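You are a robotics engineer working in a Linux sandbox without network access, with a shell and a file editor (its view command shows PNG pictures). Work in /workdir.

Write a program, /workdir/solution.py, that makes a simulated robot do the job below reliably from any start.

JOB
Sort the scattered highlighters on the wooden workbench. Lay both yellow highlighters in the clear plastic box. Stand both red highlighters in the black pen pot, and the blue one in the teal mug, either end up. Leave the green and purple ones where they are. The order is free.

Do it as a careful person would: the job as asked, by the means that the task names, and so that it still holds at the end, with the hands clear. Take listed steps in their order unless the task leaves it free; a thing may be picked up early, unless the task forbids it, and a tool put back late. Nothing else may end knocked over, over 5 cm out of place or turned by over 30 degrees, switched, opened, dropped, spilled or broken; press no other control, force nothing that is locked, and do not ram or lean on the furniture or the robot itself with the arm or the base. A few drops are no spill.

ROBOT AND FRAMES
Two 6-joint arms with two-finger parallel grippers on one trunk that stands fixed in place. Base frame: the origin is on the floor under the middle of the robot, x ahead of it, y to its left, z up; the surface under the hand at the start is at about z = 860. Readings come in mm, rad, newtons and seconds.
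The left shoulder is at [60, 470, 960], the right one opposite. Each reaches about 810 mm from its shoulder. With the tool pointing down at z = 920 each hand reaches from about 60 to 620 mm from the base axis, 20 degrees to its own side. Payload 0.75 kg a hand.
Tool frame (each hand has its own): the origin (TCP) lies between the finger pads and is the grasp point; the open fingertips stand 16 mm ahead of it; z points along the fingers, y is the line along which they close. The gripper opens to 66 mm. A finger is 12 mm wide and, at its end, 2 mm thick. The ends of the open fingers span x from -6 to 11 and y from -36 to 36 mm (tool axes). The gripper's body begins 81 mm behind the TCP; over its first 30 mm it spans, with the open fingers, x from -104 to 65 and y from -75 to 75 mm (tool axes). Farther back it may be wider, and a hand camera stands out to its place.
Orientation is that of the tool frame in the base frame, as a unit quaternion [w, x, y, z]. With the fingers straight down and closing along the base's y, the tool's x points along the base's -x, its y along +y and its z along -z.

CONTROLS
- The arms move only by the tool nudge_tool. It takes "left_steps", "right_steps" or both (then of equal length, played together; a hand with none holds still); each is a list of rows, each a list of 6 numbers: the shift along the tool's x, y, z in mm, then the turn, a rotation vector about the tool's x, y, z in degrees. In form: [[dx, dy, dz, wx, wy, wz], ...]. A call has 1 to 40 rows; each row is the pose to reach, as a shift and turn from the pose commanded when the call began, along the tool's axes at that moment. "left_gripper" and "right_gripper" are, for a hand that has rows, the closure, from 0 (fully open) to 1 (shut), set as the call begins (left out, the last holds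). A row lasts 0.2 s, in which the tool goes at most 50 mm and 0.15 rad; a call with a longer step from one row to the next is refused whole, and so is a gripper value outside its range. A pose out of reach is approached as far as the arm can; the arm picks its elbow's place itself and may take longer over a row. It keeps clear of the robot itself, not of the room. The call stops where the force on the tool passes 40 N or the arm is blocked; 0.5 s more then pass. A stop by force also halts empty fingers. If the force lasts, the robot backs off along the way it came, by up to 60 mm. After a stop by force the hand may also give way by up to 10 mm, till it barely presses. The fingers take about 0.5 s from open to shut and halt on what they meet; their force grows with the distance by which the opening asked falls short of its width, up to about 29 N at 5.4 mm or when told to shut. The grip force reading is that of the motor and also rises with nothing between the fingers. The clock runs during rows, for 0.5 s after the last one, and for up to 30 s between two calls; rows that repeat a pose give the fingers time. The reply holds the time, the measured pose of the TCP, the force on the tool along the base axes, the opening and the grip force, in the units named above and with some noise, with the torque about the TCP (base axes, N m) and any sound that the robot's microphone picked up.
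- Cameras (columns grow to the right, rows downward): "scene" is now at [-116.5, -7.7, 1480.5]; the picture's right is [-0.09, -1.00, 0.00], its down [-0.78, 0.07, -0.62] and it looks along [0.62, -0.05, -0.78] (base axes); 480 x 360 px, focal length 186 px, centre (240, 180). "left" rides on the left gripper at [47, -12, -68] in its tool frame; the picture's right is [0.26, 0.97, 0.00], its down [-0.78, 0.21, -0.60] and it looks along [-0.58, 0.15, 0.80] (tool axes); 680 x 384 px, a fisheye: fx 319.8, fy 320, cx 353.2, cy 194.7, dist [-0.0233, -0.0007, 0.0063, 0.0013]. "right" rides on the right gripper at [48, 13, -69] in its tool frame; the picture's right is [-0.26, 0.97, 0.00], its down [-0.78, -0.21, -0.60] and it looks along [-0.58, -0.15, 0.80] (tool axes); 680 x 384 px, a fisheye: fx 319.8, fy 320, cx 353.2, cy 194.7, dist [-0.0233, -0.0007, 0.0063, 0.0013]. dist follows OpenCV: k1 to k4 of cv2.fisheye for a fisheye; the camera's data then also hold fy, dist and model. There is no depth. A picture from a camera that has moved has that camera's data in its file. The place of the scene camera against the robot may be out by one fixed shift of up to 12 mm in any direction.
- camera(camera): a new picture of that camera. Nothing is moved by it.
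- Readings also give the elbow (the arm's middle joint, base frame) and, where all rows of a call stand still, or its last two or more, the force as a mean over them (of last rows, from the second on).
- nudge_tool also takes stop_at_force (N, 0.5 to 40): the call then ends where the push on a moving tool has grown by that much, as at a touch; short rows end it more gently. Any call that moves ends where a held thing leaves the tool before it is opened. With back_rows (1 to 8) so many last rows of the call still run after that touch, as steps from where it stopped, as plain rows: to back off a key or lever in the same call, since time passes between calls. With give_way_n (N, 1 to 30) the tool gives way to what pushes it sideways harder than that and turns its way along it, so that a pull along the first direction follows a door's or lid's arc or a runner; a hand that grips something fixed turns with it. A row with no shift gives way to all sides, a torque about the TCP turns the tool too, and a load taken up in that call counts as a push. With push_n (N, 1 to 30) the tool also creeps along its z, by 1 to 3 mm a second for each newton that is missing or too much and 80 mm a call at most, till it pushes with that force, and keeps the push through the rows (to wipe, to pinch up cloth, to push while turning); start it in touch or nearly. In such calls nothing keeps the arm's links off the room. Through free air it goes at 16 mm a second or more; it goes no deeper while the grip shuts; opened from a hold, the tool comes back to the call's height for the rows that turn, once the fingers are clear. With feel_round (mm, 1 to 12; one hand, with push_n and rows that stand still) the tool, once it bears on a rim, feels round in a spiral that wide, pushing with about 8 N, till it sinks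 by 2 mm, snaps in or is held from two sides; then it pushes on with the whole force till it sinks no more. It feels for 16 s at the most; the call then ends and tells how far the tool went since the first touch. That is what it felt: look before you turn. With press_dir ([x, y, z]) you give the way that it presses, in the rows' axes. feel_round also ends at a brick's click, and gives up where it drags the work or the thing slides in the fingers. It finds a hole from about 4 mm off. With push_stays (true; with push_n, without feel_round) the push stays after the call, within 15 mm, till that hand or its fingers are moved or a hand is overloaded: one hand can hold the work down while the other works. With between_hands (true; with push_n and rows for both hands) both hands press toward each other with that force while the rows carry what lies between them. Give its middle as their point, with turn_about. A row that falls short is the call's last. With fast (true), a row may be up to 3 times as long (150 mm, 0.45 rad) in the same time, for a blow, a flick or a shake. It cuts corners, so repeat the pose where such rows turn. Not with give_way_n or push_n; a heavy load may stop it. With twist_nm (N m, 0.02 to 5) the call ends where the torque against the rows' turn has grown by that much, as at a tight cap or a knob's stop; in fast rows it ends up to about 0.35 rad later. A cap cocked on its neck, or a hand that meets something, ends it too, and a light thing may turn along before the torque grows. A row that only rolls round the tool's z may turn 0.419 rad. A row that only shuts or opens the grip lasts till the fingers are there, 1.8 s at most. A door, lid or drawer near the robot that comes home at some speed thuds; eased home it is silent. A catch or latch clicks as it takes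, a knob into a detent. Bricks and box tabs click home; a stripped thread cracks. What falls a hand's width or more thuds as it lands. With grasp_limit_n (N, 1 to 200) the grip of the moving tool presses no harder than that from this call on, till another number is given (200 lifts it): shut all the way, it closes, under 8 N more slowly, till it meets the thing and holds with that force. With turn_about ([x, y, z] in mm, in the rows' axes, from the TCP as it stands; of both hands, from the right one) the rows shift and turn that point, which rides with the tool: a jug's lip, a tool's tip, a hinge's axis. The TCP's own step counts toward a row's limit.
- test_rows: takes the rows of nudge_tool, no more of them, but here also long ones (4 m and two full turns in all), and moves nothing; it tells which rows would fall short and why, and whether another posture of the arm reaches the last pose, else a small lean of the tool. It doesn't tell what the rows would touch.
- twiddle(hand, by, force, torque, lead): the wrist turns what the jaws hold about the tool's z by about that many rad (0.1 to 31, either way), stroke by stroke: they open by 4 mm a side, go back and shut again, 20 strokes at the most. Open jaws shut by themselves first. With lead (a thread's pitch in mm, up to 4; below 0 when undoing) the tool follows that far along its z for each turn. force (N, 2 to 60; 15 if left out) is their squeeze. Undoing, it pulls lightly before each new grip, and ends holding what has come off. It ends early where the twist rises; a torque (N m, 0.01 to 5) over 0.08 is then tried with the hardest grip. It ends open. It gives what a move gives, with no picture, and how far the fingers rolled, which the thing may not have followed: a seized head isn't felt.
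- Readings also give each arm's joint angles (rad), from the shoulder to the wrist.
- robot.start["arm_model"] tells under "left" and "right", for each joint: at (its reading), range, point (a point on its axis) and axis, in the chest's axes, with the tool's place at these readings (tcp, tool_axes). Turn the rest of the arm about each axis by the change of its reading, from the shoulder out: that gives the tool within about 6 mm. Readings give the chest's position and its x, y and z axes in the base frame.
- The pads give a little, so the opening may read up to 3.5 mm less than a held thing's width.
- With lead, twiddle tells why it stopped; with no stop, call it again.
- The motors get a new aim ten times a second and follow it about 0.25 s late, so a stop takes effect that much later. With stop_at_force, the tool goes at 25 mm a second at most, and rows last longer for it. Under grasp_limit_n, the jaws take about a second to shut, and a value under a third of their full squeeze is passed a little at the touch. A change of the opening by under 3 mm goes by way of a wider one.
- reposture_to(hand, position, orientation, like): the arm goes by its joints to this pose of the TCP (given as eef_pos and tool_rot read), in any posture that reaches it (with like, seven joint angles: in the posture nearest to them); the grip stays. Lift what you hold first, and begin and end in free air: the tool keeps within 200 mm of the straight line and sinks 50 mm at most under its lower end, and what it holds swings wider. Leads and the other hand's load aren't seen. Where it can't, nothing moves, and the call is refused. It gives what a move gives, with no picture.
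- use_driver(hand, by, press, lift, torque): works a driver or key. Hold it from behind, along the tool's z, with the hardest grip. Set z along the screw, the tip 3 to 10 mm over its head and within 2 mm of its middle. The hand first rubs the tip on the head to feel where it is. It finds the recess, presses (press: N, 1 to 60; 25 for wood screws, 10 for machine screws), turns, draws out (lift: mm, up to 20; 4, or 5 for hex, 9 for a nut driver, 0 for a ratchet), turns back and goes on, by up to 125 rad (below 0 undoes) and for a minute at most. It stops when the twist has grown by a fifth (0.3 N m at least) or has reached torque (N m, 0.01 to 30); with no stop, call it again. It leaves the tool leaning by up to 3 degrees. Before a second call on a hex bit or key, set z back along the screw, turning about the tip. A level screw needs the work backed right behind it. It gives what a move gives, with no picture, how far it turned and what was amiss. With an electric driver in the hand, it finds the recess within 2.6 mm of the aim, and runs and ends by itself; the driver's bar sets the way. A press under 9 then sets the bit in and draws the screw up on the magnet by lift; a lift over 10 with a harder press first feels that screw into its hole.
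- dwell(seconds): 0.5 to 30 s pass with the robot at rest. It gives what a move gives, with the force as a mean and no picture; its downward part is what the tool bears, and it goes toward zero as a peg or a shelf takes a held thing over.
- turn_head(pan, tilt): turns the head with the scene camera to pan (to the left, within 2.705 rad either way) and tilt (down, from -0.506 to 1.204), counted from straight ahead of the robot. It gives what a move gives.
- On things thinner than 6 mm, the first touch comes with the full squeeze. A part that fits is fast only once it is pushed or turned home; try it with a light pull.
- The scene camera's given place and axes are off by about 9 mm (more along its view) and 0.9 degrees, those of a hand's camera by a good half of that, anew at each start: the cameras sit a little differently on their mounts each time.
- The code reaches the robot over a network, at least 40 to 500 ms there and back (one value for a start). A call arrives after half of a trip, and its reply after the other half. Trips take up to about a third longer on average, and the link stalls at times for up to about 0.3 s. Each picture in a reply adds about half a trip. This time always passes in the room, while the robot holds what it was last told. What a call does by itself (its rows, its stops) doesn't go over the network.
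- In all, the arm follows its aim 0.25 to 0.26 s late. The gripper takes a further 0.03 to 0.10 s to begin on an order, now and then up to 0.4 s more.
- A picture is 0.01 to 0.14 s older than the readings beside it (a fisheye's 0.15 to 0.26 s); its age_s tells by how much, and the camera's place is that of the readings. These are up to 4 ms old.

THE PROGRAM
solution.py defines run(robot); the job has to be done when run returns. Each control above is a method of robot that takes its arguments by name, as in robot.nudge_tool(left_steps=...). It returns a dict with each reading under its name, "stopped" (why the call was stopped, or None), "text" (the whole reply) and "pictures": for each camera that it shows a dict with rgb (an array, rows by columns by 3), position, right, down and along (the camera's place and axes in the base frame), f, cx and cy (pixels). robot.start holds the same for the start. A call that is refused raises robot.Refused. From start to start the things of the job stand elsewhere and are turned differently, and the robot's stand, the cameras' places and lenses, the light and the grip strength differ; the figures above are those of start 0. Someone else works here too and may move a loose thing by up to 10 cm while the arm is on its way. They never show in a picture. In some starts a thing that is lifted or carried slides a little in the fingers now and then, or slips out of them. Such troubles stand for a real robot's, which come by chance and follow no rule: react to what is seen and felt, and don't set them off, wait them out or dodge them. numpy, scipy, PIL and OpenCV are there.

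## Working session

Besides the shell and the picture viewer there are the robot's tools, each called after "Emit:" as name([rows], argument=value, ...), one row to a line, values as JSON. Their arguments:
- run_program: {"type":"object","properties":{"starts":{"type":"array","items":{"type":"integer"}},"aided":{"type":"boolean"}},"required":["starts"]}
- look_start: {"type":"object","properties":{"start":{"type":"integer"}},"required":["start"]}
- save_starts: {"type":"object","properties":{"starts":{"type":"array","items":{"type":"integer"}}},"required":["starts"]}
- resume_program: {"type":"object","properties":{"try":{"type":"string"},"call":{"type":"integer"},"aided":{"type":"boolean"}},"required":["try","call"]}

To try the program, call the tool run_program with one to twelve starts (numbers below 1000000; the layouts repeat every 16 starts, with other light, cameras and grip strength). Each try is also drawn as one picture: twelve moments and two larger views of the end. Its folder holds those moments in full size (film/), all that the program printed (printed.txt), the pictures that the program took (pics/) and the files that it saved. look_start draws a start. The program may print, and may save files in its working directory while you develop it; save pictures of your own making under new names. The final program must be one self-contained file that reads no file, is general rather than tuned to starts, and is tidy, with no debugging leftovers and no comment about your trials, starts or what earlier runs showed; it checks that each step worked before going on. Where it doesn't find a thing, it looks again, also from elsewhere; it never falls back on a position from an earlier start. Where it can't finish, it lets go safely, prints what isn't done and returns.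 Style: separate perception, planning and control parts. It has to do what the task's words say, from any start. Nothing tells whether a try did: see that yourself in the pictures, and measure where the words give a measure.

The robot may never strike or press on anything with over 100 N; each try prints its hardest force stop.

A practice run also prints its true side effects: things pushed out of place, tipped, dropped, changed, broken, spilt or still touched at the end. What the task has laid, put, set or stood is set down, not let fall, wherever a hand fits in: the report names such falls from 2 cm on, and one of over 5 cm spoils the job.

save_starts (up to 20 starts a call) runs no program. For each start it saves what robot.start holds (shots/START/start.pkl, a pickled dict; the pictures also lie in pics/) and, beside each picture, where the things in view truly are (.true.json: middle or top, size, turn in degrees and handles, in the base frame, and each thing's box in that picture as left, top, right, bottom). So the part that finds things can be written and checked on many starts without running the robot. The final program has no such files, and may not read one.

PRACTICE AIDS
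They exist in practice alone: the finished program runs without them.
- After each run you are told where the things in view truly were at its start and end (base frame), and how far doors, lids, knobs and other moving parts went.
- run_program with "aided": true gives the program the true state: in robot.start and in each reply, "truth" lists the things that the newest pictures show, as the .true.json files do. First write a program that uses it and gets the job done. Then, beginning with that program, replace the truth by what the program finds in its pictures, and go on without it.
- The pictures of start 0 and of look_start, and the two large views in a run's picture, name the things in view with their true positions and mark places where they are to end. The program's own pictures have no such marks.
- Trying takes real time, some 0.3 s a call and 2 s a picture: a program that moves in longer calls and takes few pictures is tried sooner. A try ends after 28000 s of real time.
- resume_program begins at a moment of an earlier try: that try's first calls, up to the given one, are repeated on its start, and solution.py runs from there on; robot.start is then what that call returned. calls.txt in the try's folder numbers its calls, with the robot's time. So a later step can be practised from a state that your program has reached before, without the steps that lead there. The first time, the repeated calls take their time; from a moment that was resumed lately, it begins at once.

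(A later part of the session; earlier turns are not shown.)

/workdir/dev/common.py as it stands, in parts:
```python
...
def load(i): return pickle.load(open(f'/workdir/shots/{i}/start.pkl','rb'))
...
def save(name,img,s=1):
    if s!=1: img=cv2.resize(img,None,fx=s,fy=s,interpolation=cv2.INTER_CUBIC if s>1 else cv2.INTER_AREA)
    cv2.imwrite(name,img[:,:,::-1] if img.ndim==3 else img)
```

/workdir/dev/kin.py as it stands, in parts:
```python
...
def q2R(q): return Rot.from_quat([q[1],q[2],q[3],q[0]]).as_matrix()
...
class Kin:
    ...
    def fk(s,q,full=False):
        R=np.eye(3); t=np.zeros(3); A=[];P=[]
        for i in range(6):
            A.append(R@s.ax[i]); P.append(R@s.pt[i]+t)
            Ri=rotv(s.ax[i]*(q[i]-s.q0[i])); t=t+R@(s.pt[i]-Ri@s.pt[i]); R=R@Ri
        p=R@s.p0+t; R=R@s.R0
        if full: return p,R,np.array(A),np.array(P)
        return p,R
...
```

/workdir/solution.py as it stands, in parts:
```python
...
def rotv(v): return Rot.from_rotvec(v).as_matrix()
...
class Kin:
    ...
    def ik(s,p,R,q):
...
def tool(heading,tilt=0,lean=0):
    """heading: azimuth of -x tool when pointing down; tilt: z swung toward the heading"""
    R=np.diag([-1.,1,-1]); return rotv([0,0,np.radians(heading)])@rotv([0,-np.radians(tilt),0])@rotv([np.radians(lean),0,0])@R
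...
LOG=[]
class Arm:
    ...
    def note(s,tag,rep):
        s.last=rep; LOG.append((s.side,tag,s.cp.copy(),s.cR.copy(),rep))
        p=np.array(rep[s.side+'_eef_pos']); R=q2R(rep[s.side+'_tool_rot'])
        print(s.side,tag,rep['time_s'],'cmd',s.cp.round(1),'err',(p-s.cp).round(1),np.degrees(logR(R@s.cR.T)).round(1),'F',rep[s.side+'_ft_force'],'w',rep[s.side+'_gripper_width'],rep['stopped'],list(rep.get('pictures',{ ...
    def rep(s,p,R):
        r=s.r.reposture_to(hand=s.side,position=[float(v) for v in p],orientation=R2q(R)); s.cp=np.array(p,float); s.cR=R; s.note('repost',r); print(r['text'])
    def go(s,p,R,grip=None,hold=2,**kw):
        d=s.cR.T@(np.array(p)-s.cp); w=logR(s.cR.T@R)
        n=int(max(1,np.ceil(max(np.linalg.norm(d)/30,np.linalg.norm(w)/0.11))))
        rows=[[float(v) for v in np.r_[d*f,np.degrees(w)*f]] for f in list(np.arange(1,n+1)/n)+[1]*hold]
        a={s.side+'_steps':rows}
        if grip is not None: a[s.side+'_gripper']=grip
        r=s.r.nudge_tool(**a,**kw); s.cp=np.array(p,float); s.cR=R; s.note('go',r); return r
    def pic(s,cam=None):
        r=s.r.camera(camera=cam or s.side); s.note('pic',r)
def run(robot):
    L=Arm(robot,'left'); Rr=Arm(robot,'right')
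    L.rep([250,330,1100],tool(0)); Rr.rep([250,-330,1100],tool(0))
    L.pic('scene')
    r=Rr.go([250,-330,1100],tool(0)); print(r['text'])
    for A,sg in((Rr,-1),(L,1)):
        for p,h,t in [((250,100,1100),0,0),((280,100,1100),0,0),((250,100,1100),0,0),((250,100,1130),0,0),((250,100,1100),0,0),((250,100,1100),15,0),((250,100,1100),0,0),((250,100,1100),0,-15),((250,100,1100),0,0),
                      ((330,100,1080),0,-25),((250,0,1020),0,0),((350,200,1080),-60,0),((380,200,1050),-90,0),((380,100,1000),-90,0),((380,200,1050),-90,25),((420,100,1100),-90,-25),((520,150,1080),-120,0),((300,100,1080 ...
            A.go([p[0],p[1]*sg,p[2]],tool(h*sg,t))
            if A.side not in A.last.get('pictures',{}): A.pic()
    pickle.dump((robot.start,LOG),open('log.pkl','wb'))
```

```bash
cd /workdir; python3 - <<'EOF'
s=open('solution.py').read()
s=s[:s.index('def run(robot)')]+'''
POSES=[((250,100,1100),0,0),((280,100,1100),0,0),((250,100,1100),0,0),((250,100,1130),0,0),((250,100,1100),0,0),((250,100,1100),15,0),((250,100,1100),0,0),((250,100,1100),0,-15),((250,100,1100),0,0),
   ((330,150,1080),0,-20),((250,0,1020),0,0),((350,200,1080),-60,0),((380,200,1050),-90,0),((380,100,1000),-90,0),((380,200,1050),-90,25),((400,170,1080),-90,-20),((480,200,1060),-120,0),((300,100,1080),0,0),((280,0,1050),60,0),((350,30,1030),90,0),((330,60,1030),90,20),((330,50,1050),30,0),((420,80,1080),-35,25),((550,0,1060),-40,40),((550,200,1080),-30,45),((250,330,1100),0,0)]
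def run(robot):
    L=Arm(robot,'left'); Rr=Arm(robot,'right')
    L.rep([250,330,1100],tool(0)); Rr.rep([250,-330,1100],tool(0))
    L.pic('scene')
    r=Rr.go([250,-330,1100],tool(0)); print(r['text'])
    for A,sg in((Rr,-1),(L,1)):
        for p,h,t in POSES:
            A.go([p[0],p[1]*sg,p[2]],tool(h*sg,t))
            if A.side not in A.last.get('pictures',{}): A.pic()
    L.go([330,130,1170],tool(-90,0))
    for roll,g in ((0,0),(90,0),(90,0.78),(0,0.78),(-90,0.78),(-45,0.78)):
        R=tool(90,80)@rotv([0,0,np.radians(roll)])
        Rr.go([330,-30,1030],R,grip=g,hold=5); Rr.pic('left'); Rr.pic('scene')
    pickle.dump((robot.start,LOG),open('log.pkl','wb'))
'''
open('solution.py','w').write(s)
EOF
python3 -c "
from solution import *
np.set_printoptions(precision=2,suppress=True,linewidth=200)
s=pickle.load(open('shots/1/start.pkl','rb'))
k=Kin(s,'left'); q=k.q0
for p,h,t in POSES+[((330,130,1170),-90,0)]:
    q,e=k.ik(np.array(p,float),tool(h,t),q); print(p,h,t,q,round(e,1))
k=Kin(s,'right'); q=k.q0
for roll in (0,90,0,-90,-45):
    q,e=k.ik(np.array([330,-30,1030.]),tool(90,80)@rotv([0,0,np.radians(roll)]),q); print(q,e)
"
```

```text
(250, 100, 1100) 0 0 [1.1  0.21 1.16 0.   1.77 1.1 ] 0.0
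(280, 100, 1100) 0 0 [1.03 0.27 1.07 0.   1.8  1.03] 0.0
(250, 100, 1100) 0 0 [1.1  0.21 1.16 0.   1.77 1.1 ] 0.0
(250, 100, 1130) 0 0 [1.1  0.25 1.01 0.   1.89 1.1 ] 0.0
(250, 100, 1100) 0 0 [1.1  0.21 1.16 0.   1.77 1.1 ] 0.0
(250, 100, 1100) 15 0 [1.1  0.21 1.16 0.   1.77 1.36] 0.0
(250, 100, 1100) 0 0 [1.1  0.21 1.16 0.   1.77 1.1 ] 0.0
(250, 100, 1100) 0 -15 [0.99 0.31 1.03 0.23 1.93 1.06] 0.0
(250, 100, 1100) 0 0 [1.1  0.21 1.16 0.   1.77 1.1 ] 0.0
(330, 150, 1080) 0 -20 [0.76 0.4  0.99 0.26 2.   0.84] 0.0
(250, 0, 1020) 0 0 [1.19 0.56 0.89 0.   1.69 1.19] 0.0
(350, 200, 1080) -60 0 [ 0.75  0.13  1.34 -0.    1.67 -0.3 ] 0.0
(380, 200, 1050) -90 0 [ 0.7   0.2   1.34 -0.    1.6  -0.87] 0.0
(380, 100, 1000) -90 0 [ 0.86  0.47  1.1  -0.    1.57 -0.71] 0.0
(380, 200, 1050) -90 25 [ 0.53  0.04  1.62  0.39  1.28 -1.12] 0.0
(400, 170, 1080) -90 -20 [ 0.83  0.59  0.68 -0.28  2.12 -0.86] 0.0
(480, 200, 1060) -120 0 [ 0.57  0.56  0.75 -0.    1.83 -1.52] 0.0
(300, 100, 1080) 0 0 [1.   0.3  1.1  0.   1.74 0.99] 0.0
(280, 0, 1050) 60 0 [1.13 0.67 0.59 0.   1.88 2.18] 0.0
(350, 30, 1030) 90 0 [0.99 0.69 0.62 0.   1.83 2.56] 0.0
(330, 60, 1030) 90 20 [ 1.06  0.93  0.21 -0.23  2.2   2.5 ] 28.1
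(330, 50, 1050) 30 0 [1.   0.54 0.81 0.   1.79 1.52] 0.0
(420, 80, 1080) -35 25 [ 0.87  0.32  1.13 -0.11  1.27  0.26] 0.0
(550, 0, 1060) -40 40 [ 0.78  0.94  0.2  -0.05  1.3   0.08] 0.4
(550, 200, 1080) -30 45 [ 0.5   0.2   1.43  0.03  0.72 -0.04] 0.0
(250, 330, 1100) 0 0 [ 0.63 -0.4   1.83  0.    1.71  0.63] 0.0
(330, 130, 1170) -90 0 [ 0.9   0.45  0.54 -0.    2.16 -0.67] 0.0
[ 0.73  0.21  1.99  1.9   0.88 -2.25] 0.007160452032954524
[ 0.73  0.21  1.99  1.9   0.88 -0.68] 0.01838338853076527
[ 0.73  0.21  1.99  1.9   0.88 -2.25] 0.01852882946744143
[ 0.73  0.21  1.99  1.9   0.88 -3.05] 153.12878693605538
[ 0.73  0.21  1.99  1.9   0.88 -3.04] 0.004566965755843851
```

```bash
cd /workdir; sed -i 's/((330,60,1030),90,20)/((330,120,1020),90,20)/; s/((550,0,1060),-40,40)/((530,0,1060),-40,40)/; s/((0,0),(90,0),(90,0.78),(0,0.78),(-90,0.78),(-45,0.78))/((0,0),(90,0),(90,0.78),(180,0.78),(135,0.78),(0,0.78))/' solution.py; tail -8 solution.py
```

```text
        for p,h,t in POSES:
            A.go([p[0],p[1]*sg,p[2]],tool(h*sg,t))
            if A.side not in A.last.get('pictures',{}): A.pic()
    L.go([330,130,1170],tool(-90,0))
    for roll,g in ((0,0),(90,0),(90,0.78),(180,0.78),(135,0.78),(0,0.78)):
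        R=tool(90,80)@rotv([0,0,np.radians(roll)])
        Rr.go([330,-30,1030],R,grip=g,hold=5); Rr.pic('left'); Rr.pic('scene')
    pickle.dump((robot.start,LOG),open('log.pkl','wb'))
```

Emit:
run_program(starts=[5], aided=true)

```text
start 5: the program crashed; ended at 5 s after 3 calls; force stops 0; side effects: none; picture: runs/002_start5/film.png
truly, at the start (base frame, mm): highlighter middle [376.0, -16.0, 867.0], turned 5.0 degrees; plastic box middle [558.0, -7.0, 893.0], turned 92.0 degrees; highlighter middle [303.0, -26.0, 867.0], turned 5.0 degrees; highlighter middle [344.0, 174.0, 867.0], turned -5.0 degrees; pen pot middle [609.0, 209.0, 909.0], turned -178.0 degrees; highlighter middle [425.0, 164.0, 867.0], turned 5.0 degrees; highlighter middle [420.0, -176.0, 867.0], turned -10.0 degrees; mug middle [635.0, -223.0, 907.0], turned 90.0 degrees; highlighter cap middle [296.0, 29.0, 870.0], turned 5.0 degrees; highlighter cap middle [373.0, 40.0, 870.0], turned 5.0 degrees; highlighter cap middle [347.0, 230.0, 870.0], turned -5.0 degrees; highlighter cap middle [423.0, 220.0, 870.0], turned 5.0 degrees; highlighter cap middle [427.0, -121.0, 870.0], turned -10.0 degrees; highlighter cap middle [510.0, 14.0, 874.0], turned 80.0 degrees; highlighter middle [565.0, 7.0, 871.0], turned 80.0 degrees
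truly, at the end (base frame, mm): highlighter middle [376.0, -16.0, 867.0], turned 5.0 degrees; plastic box middle [558.0, -7.0, 893.0], turned 92.0 degrees; highlighter middle [303.0, -26.0, 867.0], turned 5.0 degrees; highlighter middle [344.0, 174.0, 867.0], turned -5.0 degrees; pen pot middle [609.0, 209.0, 909.0], turned -178.0 degrees; highlighter middle [425.0, 164.0, 867.0], turned 5.0 degrees; highlighter middle [420.0, -176.0, 867.0], turned -10.0 degrees; mug middle [635.0, -223.0, 907.0], turned 90.0 degrees; highlighter cap middle [347.0, 230.0, 870.0], turned -5.0 degrees; highlighter cap middle [423.0, 220.0, 870.0], turned 5.0 degrees; highlighter cap middle [427.0, -121.0, 870.0], turned -10.0 degrees; highlighter cap middle [296.0, 29.0, 870.0], turned 5.0 degrees; highlighter cap middle [373.0, 40.0, 870.0], turned 5.0 degrees
left repost 1.9 cmd [ 250.  330. 1100.] err [ 2.1 -2.5 -4.8] [0.9 1.3 0. ] F [8.8, -6.9, 9.1] w 66.2 None []
time_s: 1.9
left_eef_pos: [252.1, 327.5, 1095.2]
left_tool_rot: [-0.011, 0.0, 1.0, 0.008]
left_ft_force: [8.8, -6.9, 9.1]
left_torque: [0.36, 0.27, 0.06]
left_gripper_width: 66.2
left_finger_force: 0.0
left_joint angles: [0.637, -0.37, 0.0, 1.829, 0.002, 1.712, 0.635]
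left_elbow: [18.2, 500.1, 1260.7]
right_eef_pos: [262.1, -124.2, 1144.5]
right_tool_rot: [-0.003, 0.0, 1.0, -0.004]
right_ft_force: [-2.8, -4.1, -4.2]
right_torque: [0.03, -0.13, -0.03]
right_gripper_width: 66.2
right_finger_force: 0.1
right_joint angles: [1.042, 0.209, 0.0, 1.009, 0.002, 1.934, 1.04]
right_elbow: [122.8, -363.2, 1240.0]
chest position: [0.1, 0.0, 960.0]
chest axes: [[1.0, 0.0, 0.0], [0.0, 1.0, 0.0], [0.0, 0.0, 1.0]]
head pan, tilt: [0.229, 0.791]
right repost 4.0 cmd [ 250. -330. 1100.] err [ 1.5  1.9 -3.6] [-0.9  1.  -0.1] F [7.0, 8.0, 9.0] w 66.2 None []
time_s: 4.0
left_eef_pos: [251.6, 328.1, 1094.6]
left_tool_rot: [-0.012, 0.0, 1.0, 0.008]
left_ft_force: [8.4, -7.5, 7.5]
left_torque: [0.28, 0.29, 0.05]
left_gripper_width: 66.2
left_finger_force: 0.0
left_joint angles: [0.635, -0.372, 0.0, 1.833, 0.002, 1.71, 0.634]
left_elbow: [18.2, 500.1, 1260.7]
right_eef_pos: [251.5, -328.1, 1096.4]
right_tool_rot: [-0.009, 0.001, 1.0, -0.008]
right_ft_force: [7.0, 8.0, 9.0]
right_torque: [-0.22, 0.4, -0.05]
right_gripper_width: 66.2
right_finger_force: 0.0
right_joint angles: [0.639, -0.375, 0.0, 1.829, 0.0, 1.712, 0.639]
right_elbow: [15.4, -505.8, 1262.0]
chest position: [0.1, 0.0, 960.0]
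chest axes: [[1.0, 0.0, 0.0], [0.0, 1.0, 0.0], [0.0, 0.0, 1.0]]
head pan, tilt: [0.229, 0.791]
Traceback (most recent call last):
  File "solution.py", line 63, in run
    L.pic('scene')
    ~~~~~^^^^^^^^^
  File "solution.py", line 56, in pic
    r=s.r.camera(camera=cam or s.side); s.note('pic',r)
                                        ~~~~~~^^^^^^^^^
  File "solution.py", line 44, in note
    p=np.array(rep[s.side+'_eef_pos']); R=q2R(rep[s.side+'_tool_rot'])
               ~~~^^^^^^^^^^^^^^^^^^^
KeyError: 'left_eef_pos'
```

```bash
cd /workdir; python3 - <<'EOF'
s=open('solution.py').read()
s=s.replace("""s.note('pic',r)""","""LOG.append((s.side,'pic',s.cp.copy(),s.cR.copy(),r)); print('pic',list(r),r['text'][:200])""").replace("; print(r['text'])","")
s=s.replace("r=Rr.go([250,-330,1100],tool(0))","r=Rr.go([250,-330,1100],tool(0)); print(list(r))")
open('solution.py','w').write(s)
EOF
ls runs runs/*
```

```text
runs:
002_start5

runs/002_start5:
calls.txt
film
film.png
pics
printed.txt
solution.py
```

Emit:
run_program(starts=[5], aided=true)

```text
start 5: the program ran to its end; ended at 203 s after 127 calls; force stops 0; side effects: none; picture: runs/003_start5/film.png
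truly, at the start (base frame, mm): highlighter middle [376.0, -16.0, 867.0], turned 5.0 degrees; plastic box middle [558.0, -7.0, 893.0], turned 92.0 degrees; highlighter middle [303.0, -26.0, 867.0], turned 5.0 degrees; highlighter middle [344.0, 174.0, 867.0], turned -5.0 degrees; pen pot middle [609.0, 209.0, 909.0], turned -178.0 degrees; highlighter middle [425.0, 164.0, 867.0], turned 5.0 degrees; highlighter middle [420.0, -176.0, 867.0], turned -10.0 degrees; mug middle [635.0, -223.0, 907.0], turned 90.0 degrees; highlighter cap middle [296.0, 29.0, 870.0], turned 5.0 degrees; highlighter cap middle [373.0, 40.0, 870.0], turned 5.0 degrees; highlighter cap middle [347.0, 230.0, 870.0], turned -5.0 degrees; highlighter cap middle [423.0, 220.0, 870.0], turned 5.0 degrees; highlighter cap middle [427.0, -121.0, 870.0], turned -10.0 degrees; highlighter cap middle [510.0, 14.0, 874.0], turned 80.0 degrees; highlighter middle [565.0, 7.0, 871.0], turned 80.0 degrees
truly, at the end (base frame, mm): highlighter middle [376.0, -16.0, 867.0], turned 5.0 degrees; plastic box middle [558.0, -7.0, 893.0], turned 92.0 degrees; highlighter middle [303.0, -26.0, 867.0], turned 5.0 degrees; highlighter middle [344.0, 174.0, 867.0], turned -5.0 degrees; pen pot middle [609.0, 209.0, 909.0], turned -178.0 degrees; highlighter middle [425.0, 164.0, 867.0], turned 5.0 degrees; highlighter middle [420.0, -176.0, 867.0], turned -10.0 degrees; mug middle [635.0, -223.0, 907.0], turned 90.0 degrees; highlighter cap middle [427.0, -121.0, 870.0], turned -10.0 degrees; highlighter cap middle [373.0, 40.0, 870.0], turned 5.0 degrees; highlighter cap middle [296.0, 29.0, 870.0], turned 5.0 degrees; highlighter cap middle [510.0, 14.0, 874.0], turned 80.0 degrees; highlighter middle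 [565.0, 7.0, 871.0], turned 80.0 degrees; highlighter cap middle [347.0, 230.0, 870.0], turned -5.0 degrees; highlighter cap middle [423.0, 220.0, 870.0], turned 5.0 degrees; highlighter middle [727.0, 54.0, 867.0], turned -128.0 degrees
 err [  2.5  -3.7 -20.2] [1.7 1.5 0. ] F [14.4, -22.1, 3.2] w 66.2 None []
pic ['stopped', 'text', 'taken', 'truth', 'pictures'] taken
left go 149.3 cmd [ 330.   50. 1050.] err [-1.2  1.2 -7.9] [ 1.   0.5 -0.1] F [-12.6, 18.1, -9.1] w 66.2 None []
pic ['stopped', 'text', 'taken', 'truth', 'pictures'] taken
left go 153.3 cmd [ 420.   80. 1080.] err [  0.7  -3.5 -23. ] [2.3 1.9 0.2] F [16.1, -19.8, 7.6] w 66.2 None []
pic ['stopped', 'text', 'taken', 'truth', 'pictures'] taken
left go 156.2 cmd [ 530.    0. 1060.] err [-2.7  0.1 -9.7] [0.9 0.9 0.1] F [-22.5, 22.1, -9.5] w 66.2 None []
pic ['stopped', 'text', 'taken', 'truth', 'pictures'] taken
left go 159.4 cmd [ 550.  200. 1080.] err [  1.2  -5.1 -23.1] [ 1.4  2.7 -0.1] F [18.9, -11.7, 4.4] w 66.2 None []
pic ['stopped', 'text', 'taken', 'truth', 'pictures'] taken
left go 163.4 cmd [ 250.  330. 1100.] err [ 6.4 -2.3 -4.2] [ 0.7  0.8 -0.2] F [10.5, -7.3, 5.5] w 66.2 None []
pic ['stopped', 'text', 'taken', 'truth', 'pictures'] taken
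left go 168.4 cmd [ 330.  130. 1170.] err [ 1.7  0.2 -4.5] [0.6 0.5 0.4] F [-16.4, 20.6, -20.4] w 66.2 None []
right go 174.1 cmd [ 330.  -30. 1030.] err [-2.4 -2.5 -7.9] [-1.1  0.5  0. ] F [-10.8, -8.1, 2.8] w 66.2 None []
pic ['stopped', 'text', 'taken', 'truth', 'pictures'] taken
pic ['stopped', 'text', 'taken', 'truth', 'pictures'] taken
right go 180.1 cmd [ 330.  -30. 1030.] err [-1.5 -1.2 -7.2] [-0.9  0.5  0.1] F [-5.3, -5.0, 0.1] w 66.2 None []
pic ['stopped', 'text', 'taken', 'truth', 'pictures'] taken
pic ['stopped', 'text', 'taken', 'truth', 'pictures'] taken
right go 183.6 cmd [ 330.  -30. 1030.] err [-1.5 -1.  -7.3] [-0.9  0.7  0.1] F [-4.2, -4.8, 1.0] w 14.0 None []
pic ['stopped', 'text', 'taken', 'truth', 'pictures'] taken
pic ['stopped', 'text', 'taken', 'truth', 'pictures'] taken
right go 189.6 cmd [ 330.  -30. 1030.] err [-0.8 -0.9 -7.1] [-0.8  0.2  0.2] F [-1.3, -1.8, 2.2] w 14.0 None []
pic ['stopped', 'text', 'taken', 'truth', 'pictures'] taken
pic ['stopped', 'text', 'taken', 'truth', 'pictures'] taken
right go 194.2 cmd [ 330.  -30. 1030.] err [-0.3 -0.8 -7.4] [-0.8  0.8 -0.1] F [-6.5, -3.4, 2.0] w 14.0 None []
pic ['stopped', 'text', 'taken', 'truth', 'pictures'] taken
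pic ['stopped', 'text', 'taken', 'truth', 'pictures'] taken
right go 201.6 cmd [ 330.  -30. 1030.] err [-1.1 -0.6 -7.6] [-0.8  0.9  0.1] F [-4.0, -3.8, 0.7] w 14.0 None []
pic ['stopped', 'text', 'taken', 'truth', 'pictures'] taken
pic ['stopped', 'text', 'taken', 'truth', 'pictures'] taken
```

```bash
cd /workdir; ls runs/003_start5 runs/003_start5/pics | head -20; grep "^right go" runs/003_start5/printed.txt | cut -c1-130 | head -28; cd dev; python3 -c "
from common import *
st,L=pickle.load(open('../runs/003_start5/log.pkl','rb'))
P=[l[4]['pictures'] for l in L if l[1]=='pic']
ims=[p['left']['rgb'] for p in P[-12:] if 'left' in p]
save('/tmp/a.png',np.vstack([np.hstack(ims[i:i+2]) for i in (0,2,4)]))
ims=[p['scene']['rgb'][40:260,130:430] for p in P[-12:] if 'scene' in p]
save('/tmp/b.png',np.vstack([np.hstack(ims[i:i+3]) for i in (0,3)]),2)
print([l[4] for l in L if l[1]=='pic'][1]['taken'])
"
```

```text
runs/003_start5:
calls.txt
film
film.png
log.pkl
pics
printed.txt
solution.py

runs/003_start5/pics:
000_left.json
000_left.png
000_right.json
000_right.png
000_scene.json
000_scene.png
003_scene.json
003_scene.png
006_right.json
006_right.png
right go 6.0 cmd [ 250. -330. 1100.] err [ 1.3  1.6 -4.6] [-0.8  0.9 -0.1] F [6.7, 6.5, 7.0] w 66.2 None []
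right go 8.9 cmd [ 250. -100. 1100.] err [ 0. -1. -5.] [-0.6  0.2  0. ] F [-7.1, -16.1, -10.7] w 66.2 None []
right go 11.0 cmd [ 280. -100. 1100.] err [-1.8 -1.6 -4.6] [-0.6  0.2  0. ] F [-11.2, -15.3, -11.3] w 66.2 None []
right go 13.1 cmd [ 250. -100. 1100.] err [  4.4   0.9 -14.9] [-1.9  0.9  0. ] F [10.3, 16.9, 9.8] w 66.2 None []
right go 15.1 cmd [ 250. -100. 1130.] err [ 1.6 -1.5 -9.1] [-0.9  0.3  0. ] F [-6.0, -14.7, -12.3] w 66.2 None []
right go 17.1 cmd [ 250. -100. 1100.] err [  0.9   3.6 -13.2] [-1.7  0.7  0. ] F [8.0, 14.8, 8.8] w 66.2 None []
right go 19.6 cmd [ 250. -100. 1100.] err [  1.1   3.5 -13.4] [-1.6  0.8  0.3] F [5.6, 10.8, 5.3] w 66.2 None []
right go 22.0 cmd [ 250. -100. 1100.] err [  1.3   3.2 -13.3] [-1.6  0.8  0.1] F [5.5, 13.1, 7.4] w 66.2 None []
right go 24.4 cmd [ 250. -100. 1100.] err [ 0.3 -1.3 -4.7] [-0.9  0.3  0. ] F [-11.6, -16.6, -11.1] w 66.2 None []
right go 26.8 cmd [ 250. -100. 1100.] err [  2.9   2.5 -14.6] [-2.1  1.   0.2] F [11.5, 18.7, 8.6] w 66.2 None []
right go 29.5 cmd [ 330. -150. 1080.] err [-2.  -0.2 -5. ] [-0.7  0.3  0. ] F [-9.5, -8.7, -4.9] w 66.2 None []
right go 32.7 cmd [ 250.    0. 1020.] err [-2.9 -3.4 -6.8] [-1.1  0.7  0.3] F [-8.0, -21.4, -5.7] w 66.2 None []
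right go 36.5 cmd [ 350. -200. 1080.] err [  3.1   1.3 -13.9] [-1.4  1.3 -0.1] F [12.3, 12.5, 4.3] w 66.2 None []
right go 39.4 cmd [ 380. -200. 1050.] err [-2.3 -1.7 -3.2] [-0.8  0.8 -0.2] F [-7.6, -5.6, -1.4] w 66.2 None []
right go 42.1 cmd [ 380. -100. 1000.] err [-1.  -5.  -6.9] [-1.1  1.  -0.2] F [-12.8, -15.2, -4.8] w 66.2 None []
right go 44.8 cmd [ 380. -200. 1050.] err [  0.    1.5 -14.6] [-1.4  1.7  0.1] F [13.6, 8.9, 2.8] w 66.2 None []
right go 48.2 cmd [ 400. -170. 1080.] err [ 0.9 -0.6 -5.7] [-0.4  0.5 -0.3] F [-16.9, -21.2, -13.4] w 66.2 None []
right go 51.3 cmd [ 480. -200. 1060.] err [ -1.2  -0.4 -10.1] [-1.3  1.4 -0. ] F [-16.5, -10.2, -9.1] w 66.2 None []
right go 57.2 cmd [ 300. -100. 1080.] err [  5.5   1.9 -17.8] [-1.8  1.1  0. ] F [10.6, 15.6, 6.5] w 66.2 None []
right go 61.0 cmd [ 280.    0. 1050.] err [ 1.3 -0.9 -5.3] [-0.7  0.2  0.1] F [-6.0, -14.3, -5.0] w 66.2 None []
right go 63.8 cmd [ 350.  -30. 1030.] err [-0.5  1.  -5. ] [-0.5  0.2  0.3] F [0.2, 0.1, 6.0] w 66.2 None []
right go 66.4 cmd [ 330. -120. 1020.] err [  2.2   1.6 -20.3] [-1.4  1.2 -0.1] F [13.6, 20.0, 3.0] w 66.2 None []
right go 70.3 cmd [ 330.  -50. 1050.] err [ -1.3  -1.5 -10.3] [-1.4  0.6 -0.3] F [-11.8, -16.1, -9.3] w 66.2 None []
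right go 74.4 cmd [ 420.  -80. 1080.] err [  0.7   2.9 -21. ] [-2.   1.6 -0. ] F [13.0, 18.5, 7.0] w 66.2 None []
right go 77.2 cmd [ 530.    0. 1060.] err [-3.7 -0.6 -6.4] [-0.7  0.7  0. ] F [-1.2, 0.2, 4.3] w 66.2 None []
right go 80.5 cmd [ 550. -200. 1080.] err [ -1.1   2.4 -24.4] [-1.4  2.5  0.2] F [16.7, 10.1, 4.4] w 66.2 None []
right go 84.5 cmd [ 250. -330. 1100.] err [ 3.7  1.7 -4.1] [-0.7  0.7  0.2] F [9.8, 5.1, 4.3] w 66.2 None []
right go 174.1 cmd [ 330.  -30. 1030.] err [-2.4 -2.5 -7.9] [-1.1  0.5  0. ] F [-10.8, -8.1, 2.8] w 66.2 None []
```

View /tmp/a.png

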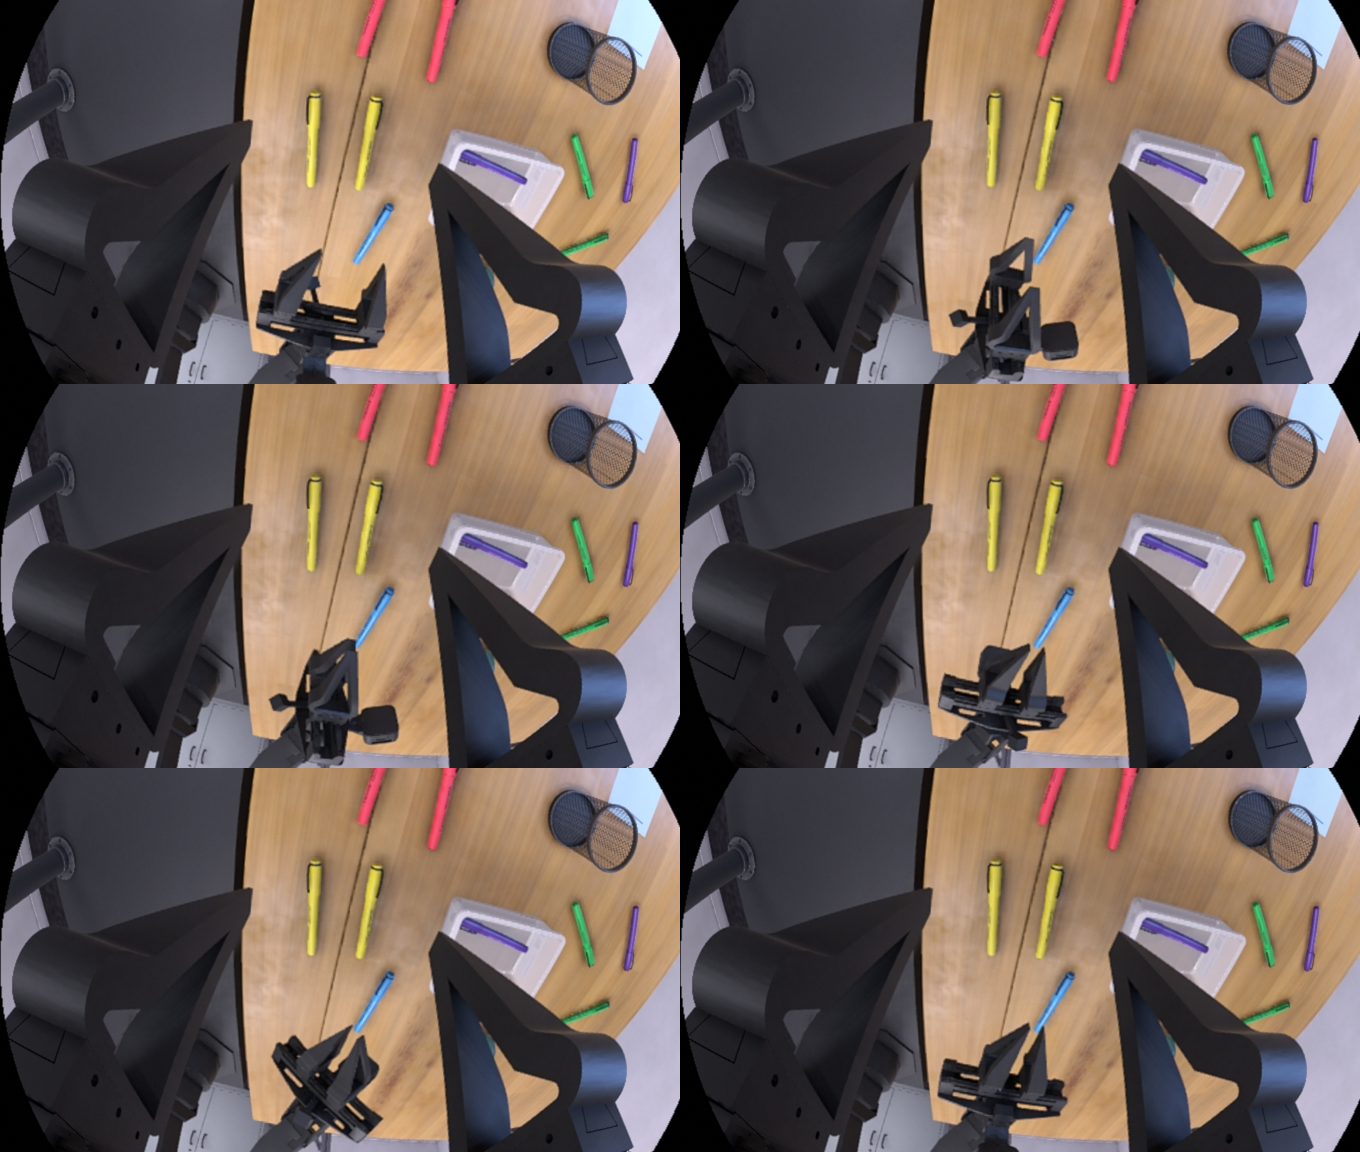

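View /tmp/b.png

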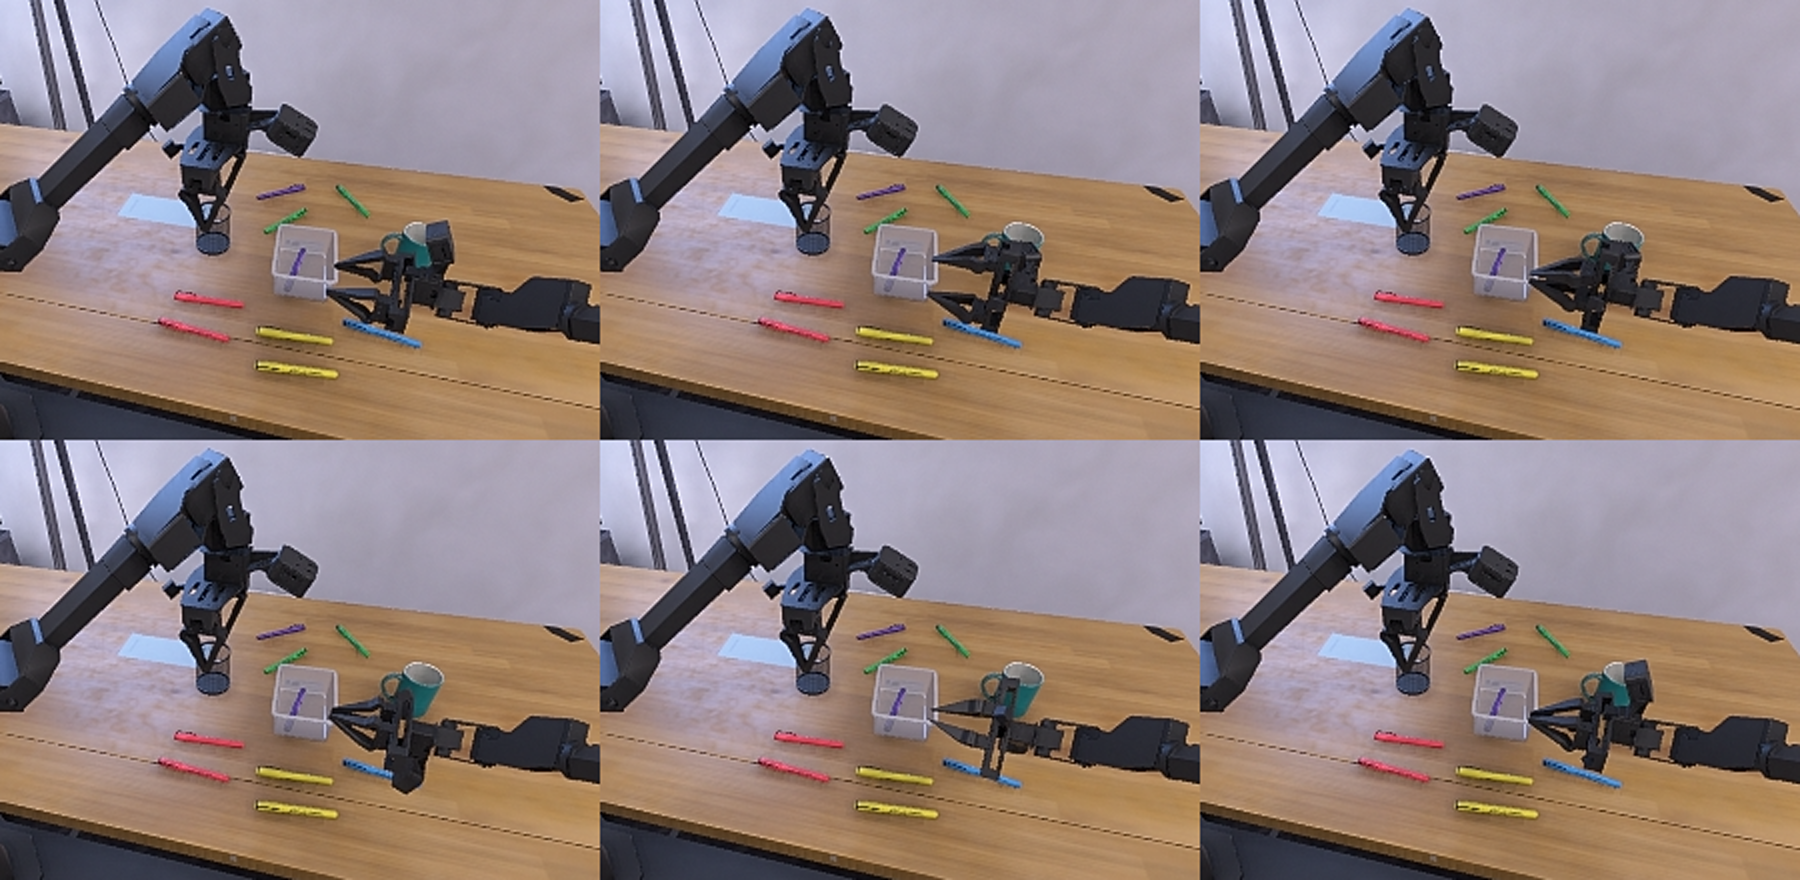

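```bash
cd /workdir/dev; cat > a2.py <<'EOF'
from common import *
from kin import *
np.set_printoptions(precision=1,suppress=True,linewidth=200)
st,L=pickle.load(open('../runs/003_start5/log.pkl','rb'))
for side in ['right']:
    k=Kin(st,side); prev=k.q0
    for l in L:
        if l[0]==side and l[1]!='pic':
            r=l[4]; q=np.array(r[side+'_joint angles'])[k.idx]
            p,R=k.fk(q); pm=np.array(r[side+'_eef_pos']); Rm=q2R(r[side+'_tool_rot'])
            qc,_=k.ik(l[2],l[3],q); qm,_=k.ik(pm,Rm,q)
            print('q',np.round(q,2).tolist(),'fkerr',(p-pm),'lag mrad',(qm-qc)*1000,'move',((qm-prev)*1000).round(0)); prev=qm
EOF
python3 a2.py
```

```text
q [0.64, -0.38, 1.83, -0.0, 1.71, 0.64] fkerr [ 0.3 -0.3 -0.7] lag mrad [ 5.  19.9 -3.1 -1.7  4.4  6.8] move [-401. -588.  821.    1. -223. -400.]
q [0.64, -0.38, 1.83, -0.0, 1.71, 0.64] fkerr [0.4 0.1 0.3] lag mrad [ 3.5 18.5  0.7 -1.6  2.   5.3] move [-1. -2.  4. -0. -2. -1.]
q [1.1, 0.22, 1.17, -0.0, 1.76, 1.09] fkerr [ 0.3 -0.1 -0.3] lag mrad [-0.6  1.3 15.2 -1.  -5.8 -0.8] move [ 457.  594. -661.    1.   56.  455.]
q [1.04, 0.27, 1.1, -0.0, 1.79, 1.04] fkerr [0.4 0.2 0.4] lag mrad [ 2.5 -4.6 22.5 -1.6 -7.2  2.1] move [-59.  52. -77.  -1.  24. -59.]
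q [1.09, 0.24, 1.17, -0.0, 1.77, 1.09] fkerr [ 0.2 -0.   0. ] lag mrad [-7.6 29.7  8.6 -1.6 -0.7 -7.9] move [ 52. -24.  70.   0. -19.  52.]
q [1.09, 0.25, 1.04, -0.0, 1.87, 1.09] fkerr [0.  0.3 0.7] lag mrad [ -4.1  -0.1  32.1  -2.1 -14.9  -4.7] move [   4.    2. -126.   -1.  103.    3.]
q [1.1, 0.24, 1.16, -0.0, 1.77, 1.1] fkerr [-0.   0.  -0.2] lag mrad [ 3.4 29.7  2.7 -3.  -0.2  2.9] move [   7.   -2.  120.   -1. -103.    7.]
q [1.1, 0.24, 1.16, 0.0, 1.77, 1.35] fkerr [0.2 0.  0.1] lag mrad [ 1.8 29.1  4.2 -0.7 -1.7 -3.5] move [ -2.  -1.   2.   2.  -2. 255.]
q [1.1, 0.24, 1.16, 0.0, 1.77, 1.1] fkerr [-0.1  0.1 -0.6] lag mrad [ 0.9 28.3  5.1 -0.3 -2.1 -1.2] move [  -1.   -1.    1.    0.   -0. -260.]
q [0.99, 0.32, 1.04, 0.23, 1.93, 1.06] fkerr [ 0.5 -0.3  0.1] lag mrad [-0.2  4.9  9.6 -4.8  1.9 -0.8] move [-105.   77. -119.  229.  163.  -37.]
q [1.09, 0.25, 1.16, 0.0, 1.78, 1.09] fkerr [ 0.4  0.3 -0.2] lag mrad [-3.1 34.8  0.3 -0.7  5.2 -7.2] move [ 101.  -70.  114. -229. -156.   31.]
q [0.76, 0.39, 1.01, 0.26, 1.99, 0.84] fkerr [-0.3  0.   0.4] lag mrad [ 4.8 -1.2 20.  -5.3 -7.6  2. ] move [-331.  146. -143.  256.  214. -251.]
q [1.19, 0.56, 0.92, 0.0, 1.69, 1.18] fkerr [-0.3  0.6  0.5] lag mrad [ 1.4 -2.  26.3  3.6 -1.3 -4.2] move [ 426.  161.  -98. -252. -297.  344.]
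q [0.75, 0.16, 1.35, -0.0, 1.67, -0.3] fkerr [-0.   0.3 -0.1] lag mrad [-1.6 31.   5.2 -2.6 -2.8 -0.1] move [ -440.  -395.   429.    -7.   -23. -1480.]
q [0.7, 0.21, 1.35, -0.0, 1.61, -0.87] fkerr [0.3 0.1 0.3] lag mrad [ 1.2  3.8  5.6 -1.6 10.5  4. ] move [ -46.   46.    0.    1.  -60. -568.]
q [0.85, 0.47, 1.12, -0.0, 1.57, -0.72] fkerr [0.4 0.1 0.1] lag mrad [-5.1  3.6 17.4 -0.2  5.1 -2.3] move [ 151.  268. -228.    2.  -34.  151.]
q [0.53, 0.07, 1.62, 0.38, 1.28, -1.11] fkerr [ 0.3 -0.2 -0.1] lag mrad [ 6.3 30.2  4.7 -7.5  1.2  7.3] move [-321. -406.  506.  385. -298. -398.]
q [0.82, 0.59, 0.7, -0.27, 2.12, -0.86] fkerr [-0.1 -0.1 -0.1] lag mrad [-3.2  4.7 13.5  3.1 -5.5  3.9] move [ 290.  520. -930. -657.  838.  256.]
q [0.57, 0.57, 0.76, -0.01, 1.84, -1.52] fkerr [ 0.1 -0.3  0.1] lag mrad [ 2.9 16.6  6.4 -5.9 10.   1.5] move [-248.  -15.   67.  266. -276. -664.]
q [0.99, 0.34, 1.1, -0.0, 1.74, 0.99] fkerr [ 0.4 -0.   0.4] lag mrad [-7.6 38.8  2.1 -0.9 -3.1 -7.8] move [ 413. -236.  342.    6. -101. 2509.]
q [1.13, 0.68, 0.6, 0.0, 1.88, 2.17] fkerr [-0.1  0.5 -0. ] lag mrad [-2.6  4.4 10.6 -1.1 -2.8 -4.6] move [ 143.  338. -505.   -0.  141. 1188.]
q [0.99, 0.7, 0.63, -0.0, 1.83, 2.56] fkerr [-0.1 -0.  -0.2] lag mrad [ 2.7  7.8  3.  -2.4 -2.2 -3.5] move [-140.   21.   30.   -2.  -55.  380.]
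q [0.99, 0.55, 1.02, -0.19, 1.9, 2.53] fkerr [ 0.4 -0.6 -0.1] lag mrad [ -3.7  36.5  12.7   4.7 -16.5   2. ] move [   3. -151.  396. -191.   69.  -24.]
q [1.0, 0.55, 0.84, -0.0, 1.78, 1.53] fkerr [-0.1  0.1 -0.3] lag mrad [ 2.2  6.2 24.7 -4.1 -4.9  6.1] move [    8.     4.  -188.   190.  -113. -1003.]
q [0.87, 0.36, 1.14, -0.11, 1.27, 0.27] fkerr [-0.1  0.1 -0.7] lag mrad [ 3.3 37.1  2.3 -2.1  6.   3.1] move [ -133.  -194.   300.  -110.  -508. -1261.]
q [0.81, 0.72, 0.63, -0.08, 1.11, 0.12] fkerr [ 0.  -0.2  0.3] lag mrad [  3.7 -10.2  33.   -1.4  -5.3   4. ] move [ -59.  368. -504.   35. -163. -147.]
q [0.5, 0.24, 1.45, 0.03, 0.72, -0.04] fkerr [ 0.1  0.5 -0.4] lag mrad [ 5.3 31.  14.8 -2.5  4.1  2.8] move [-308. -490.  817.  105. -386. -159.]
q [0.63, -0.37, 1.83, -0.0, 1.7, 0.63] fkerr [0.2 0.2 0. ] lag mrad [-1.3 22.2 -4.  -2.6 -1.4 -5.6] move [ 132. -610.  380.  -28.  982.  667.]
q [0.73, 0.21, 2.0, 1.88, 0.88, -2.25] fkerr [-0. -0. -0.] lag mrad [ 0.   1.1 15.9 -7.1 -5.   1. ] move [  100.   586.   175.  1891.  -827. -2877.]
q [0.73, 0.22, 2.0, 1.89, 0.88, -0.68] fkerr [ 0.4 -0.1 -0.1] lag mrad [ 0.1  5.7  8.9 -6.8 -2.2  1.8] move [  -0.    5.   -7.    1.    4. 1571.]
q [0.73, 0.22, 2.0, 1.89, 0.88, -0.67] fkerr [ 0.5 -0.2 -0. ] lag mrad [ 0.4  6.3  8.3 -6.7 -2.2  4.6] move [ 0.  1. -1.  0.  0.  3.]
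q [0.73, 0.22, 2.0, 1.89, 0.88, 0.89] fkerr [ 0.1  0.1 -0.2] lag mrad [-0.5  7.4  6.3 -7.2 -2.1 -2.8] move [  -1.    1.   -2.    1.    0. 1562.]
q [0.73, 0.22, 2.0, 1.89, 0.88, 0.12] fkerr [-0.1 -0.   0. ] lag mrad [ 0.   7.9  6.9 -3.1 -4.5  5.3] move [   0.    1.    0.    3.   -2. -777.]
q [0.73, 0.22, 2.0, 1.89, 0.88, -2.24] fkerr [ 0.5 -0.1 -0.8] lag mrad [ 0.3  8.8  6.2 -6.4 -1.3  7.8] move [    0.     1.    -1.    -4.     2. -2353.]
```

```bash
cd /workdir/dev; python3 -c "
from common import *
st,L=pickle.load(open('../runs/003_start5/log.pkl','rb'))
P=[l[4]['pictures'] for l in L if l[1]=='pic']
ims=[p['right']['rgb'] for p in P if 'right' in p][8:26]
save('/tmp/a.png',np.vstack([np.hstack(ims[i:i+3]) for i in range(0,18,3)]),0.7)
"
```

```text
(no output)
```

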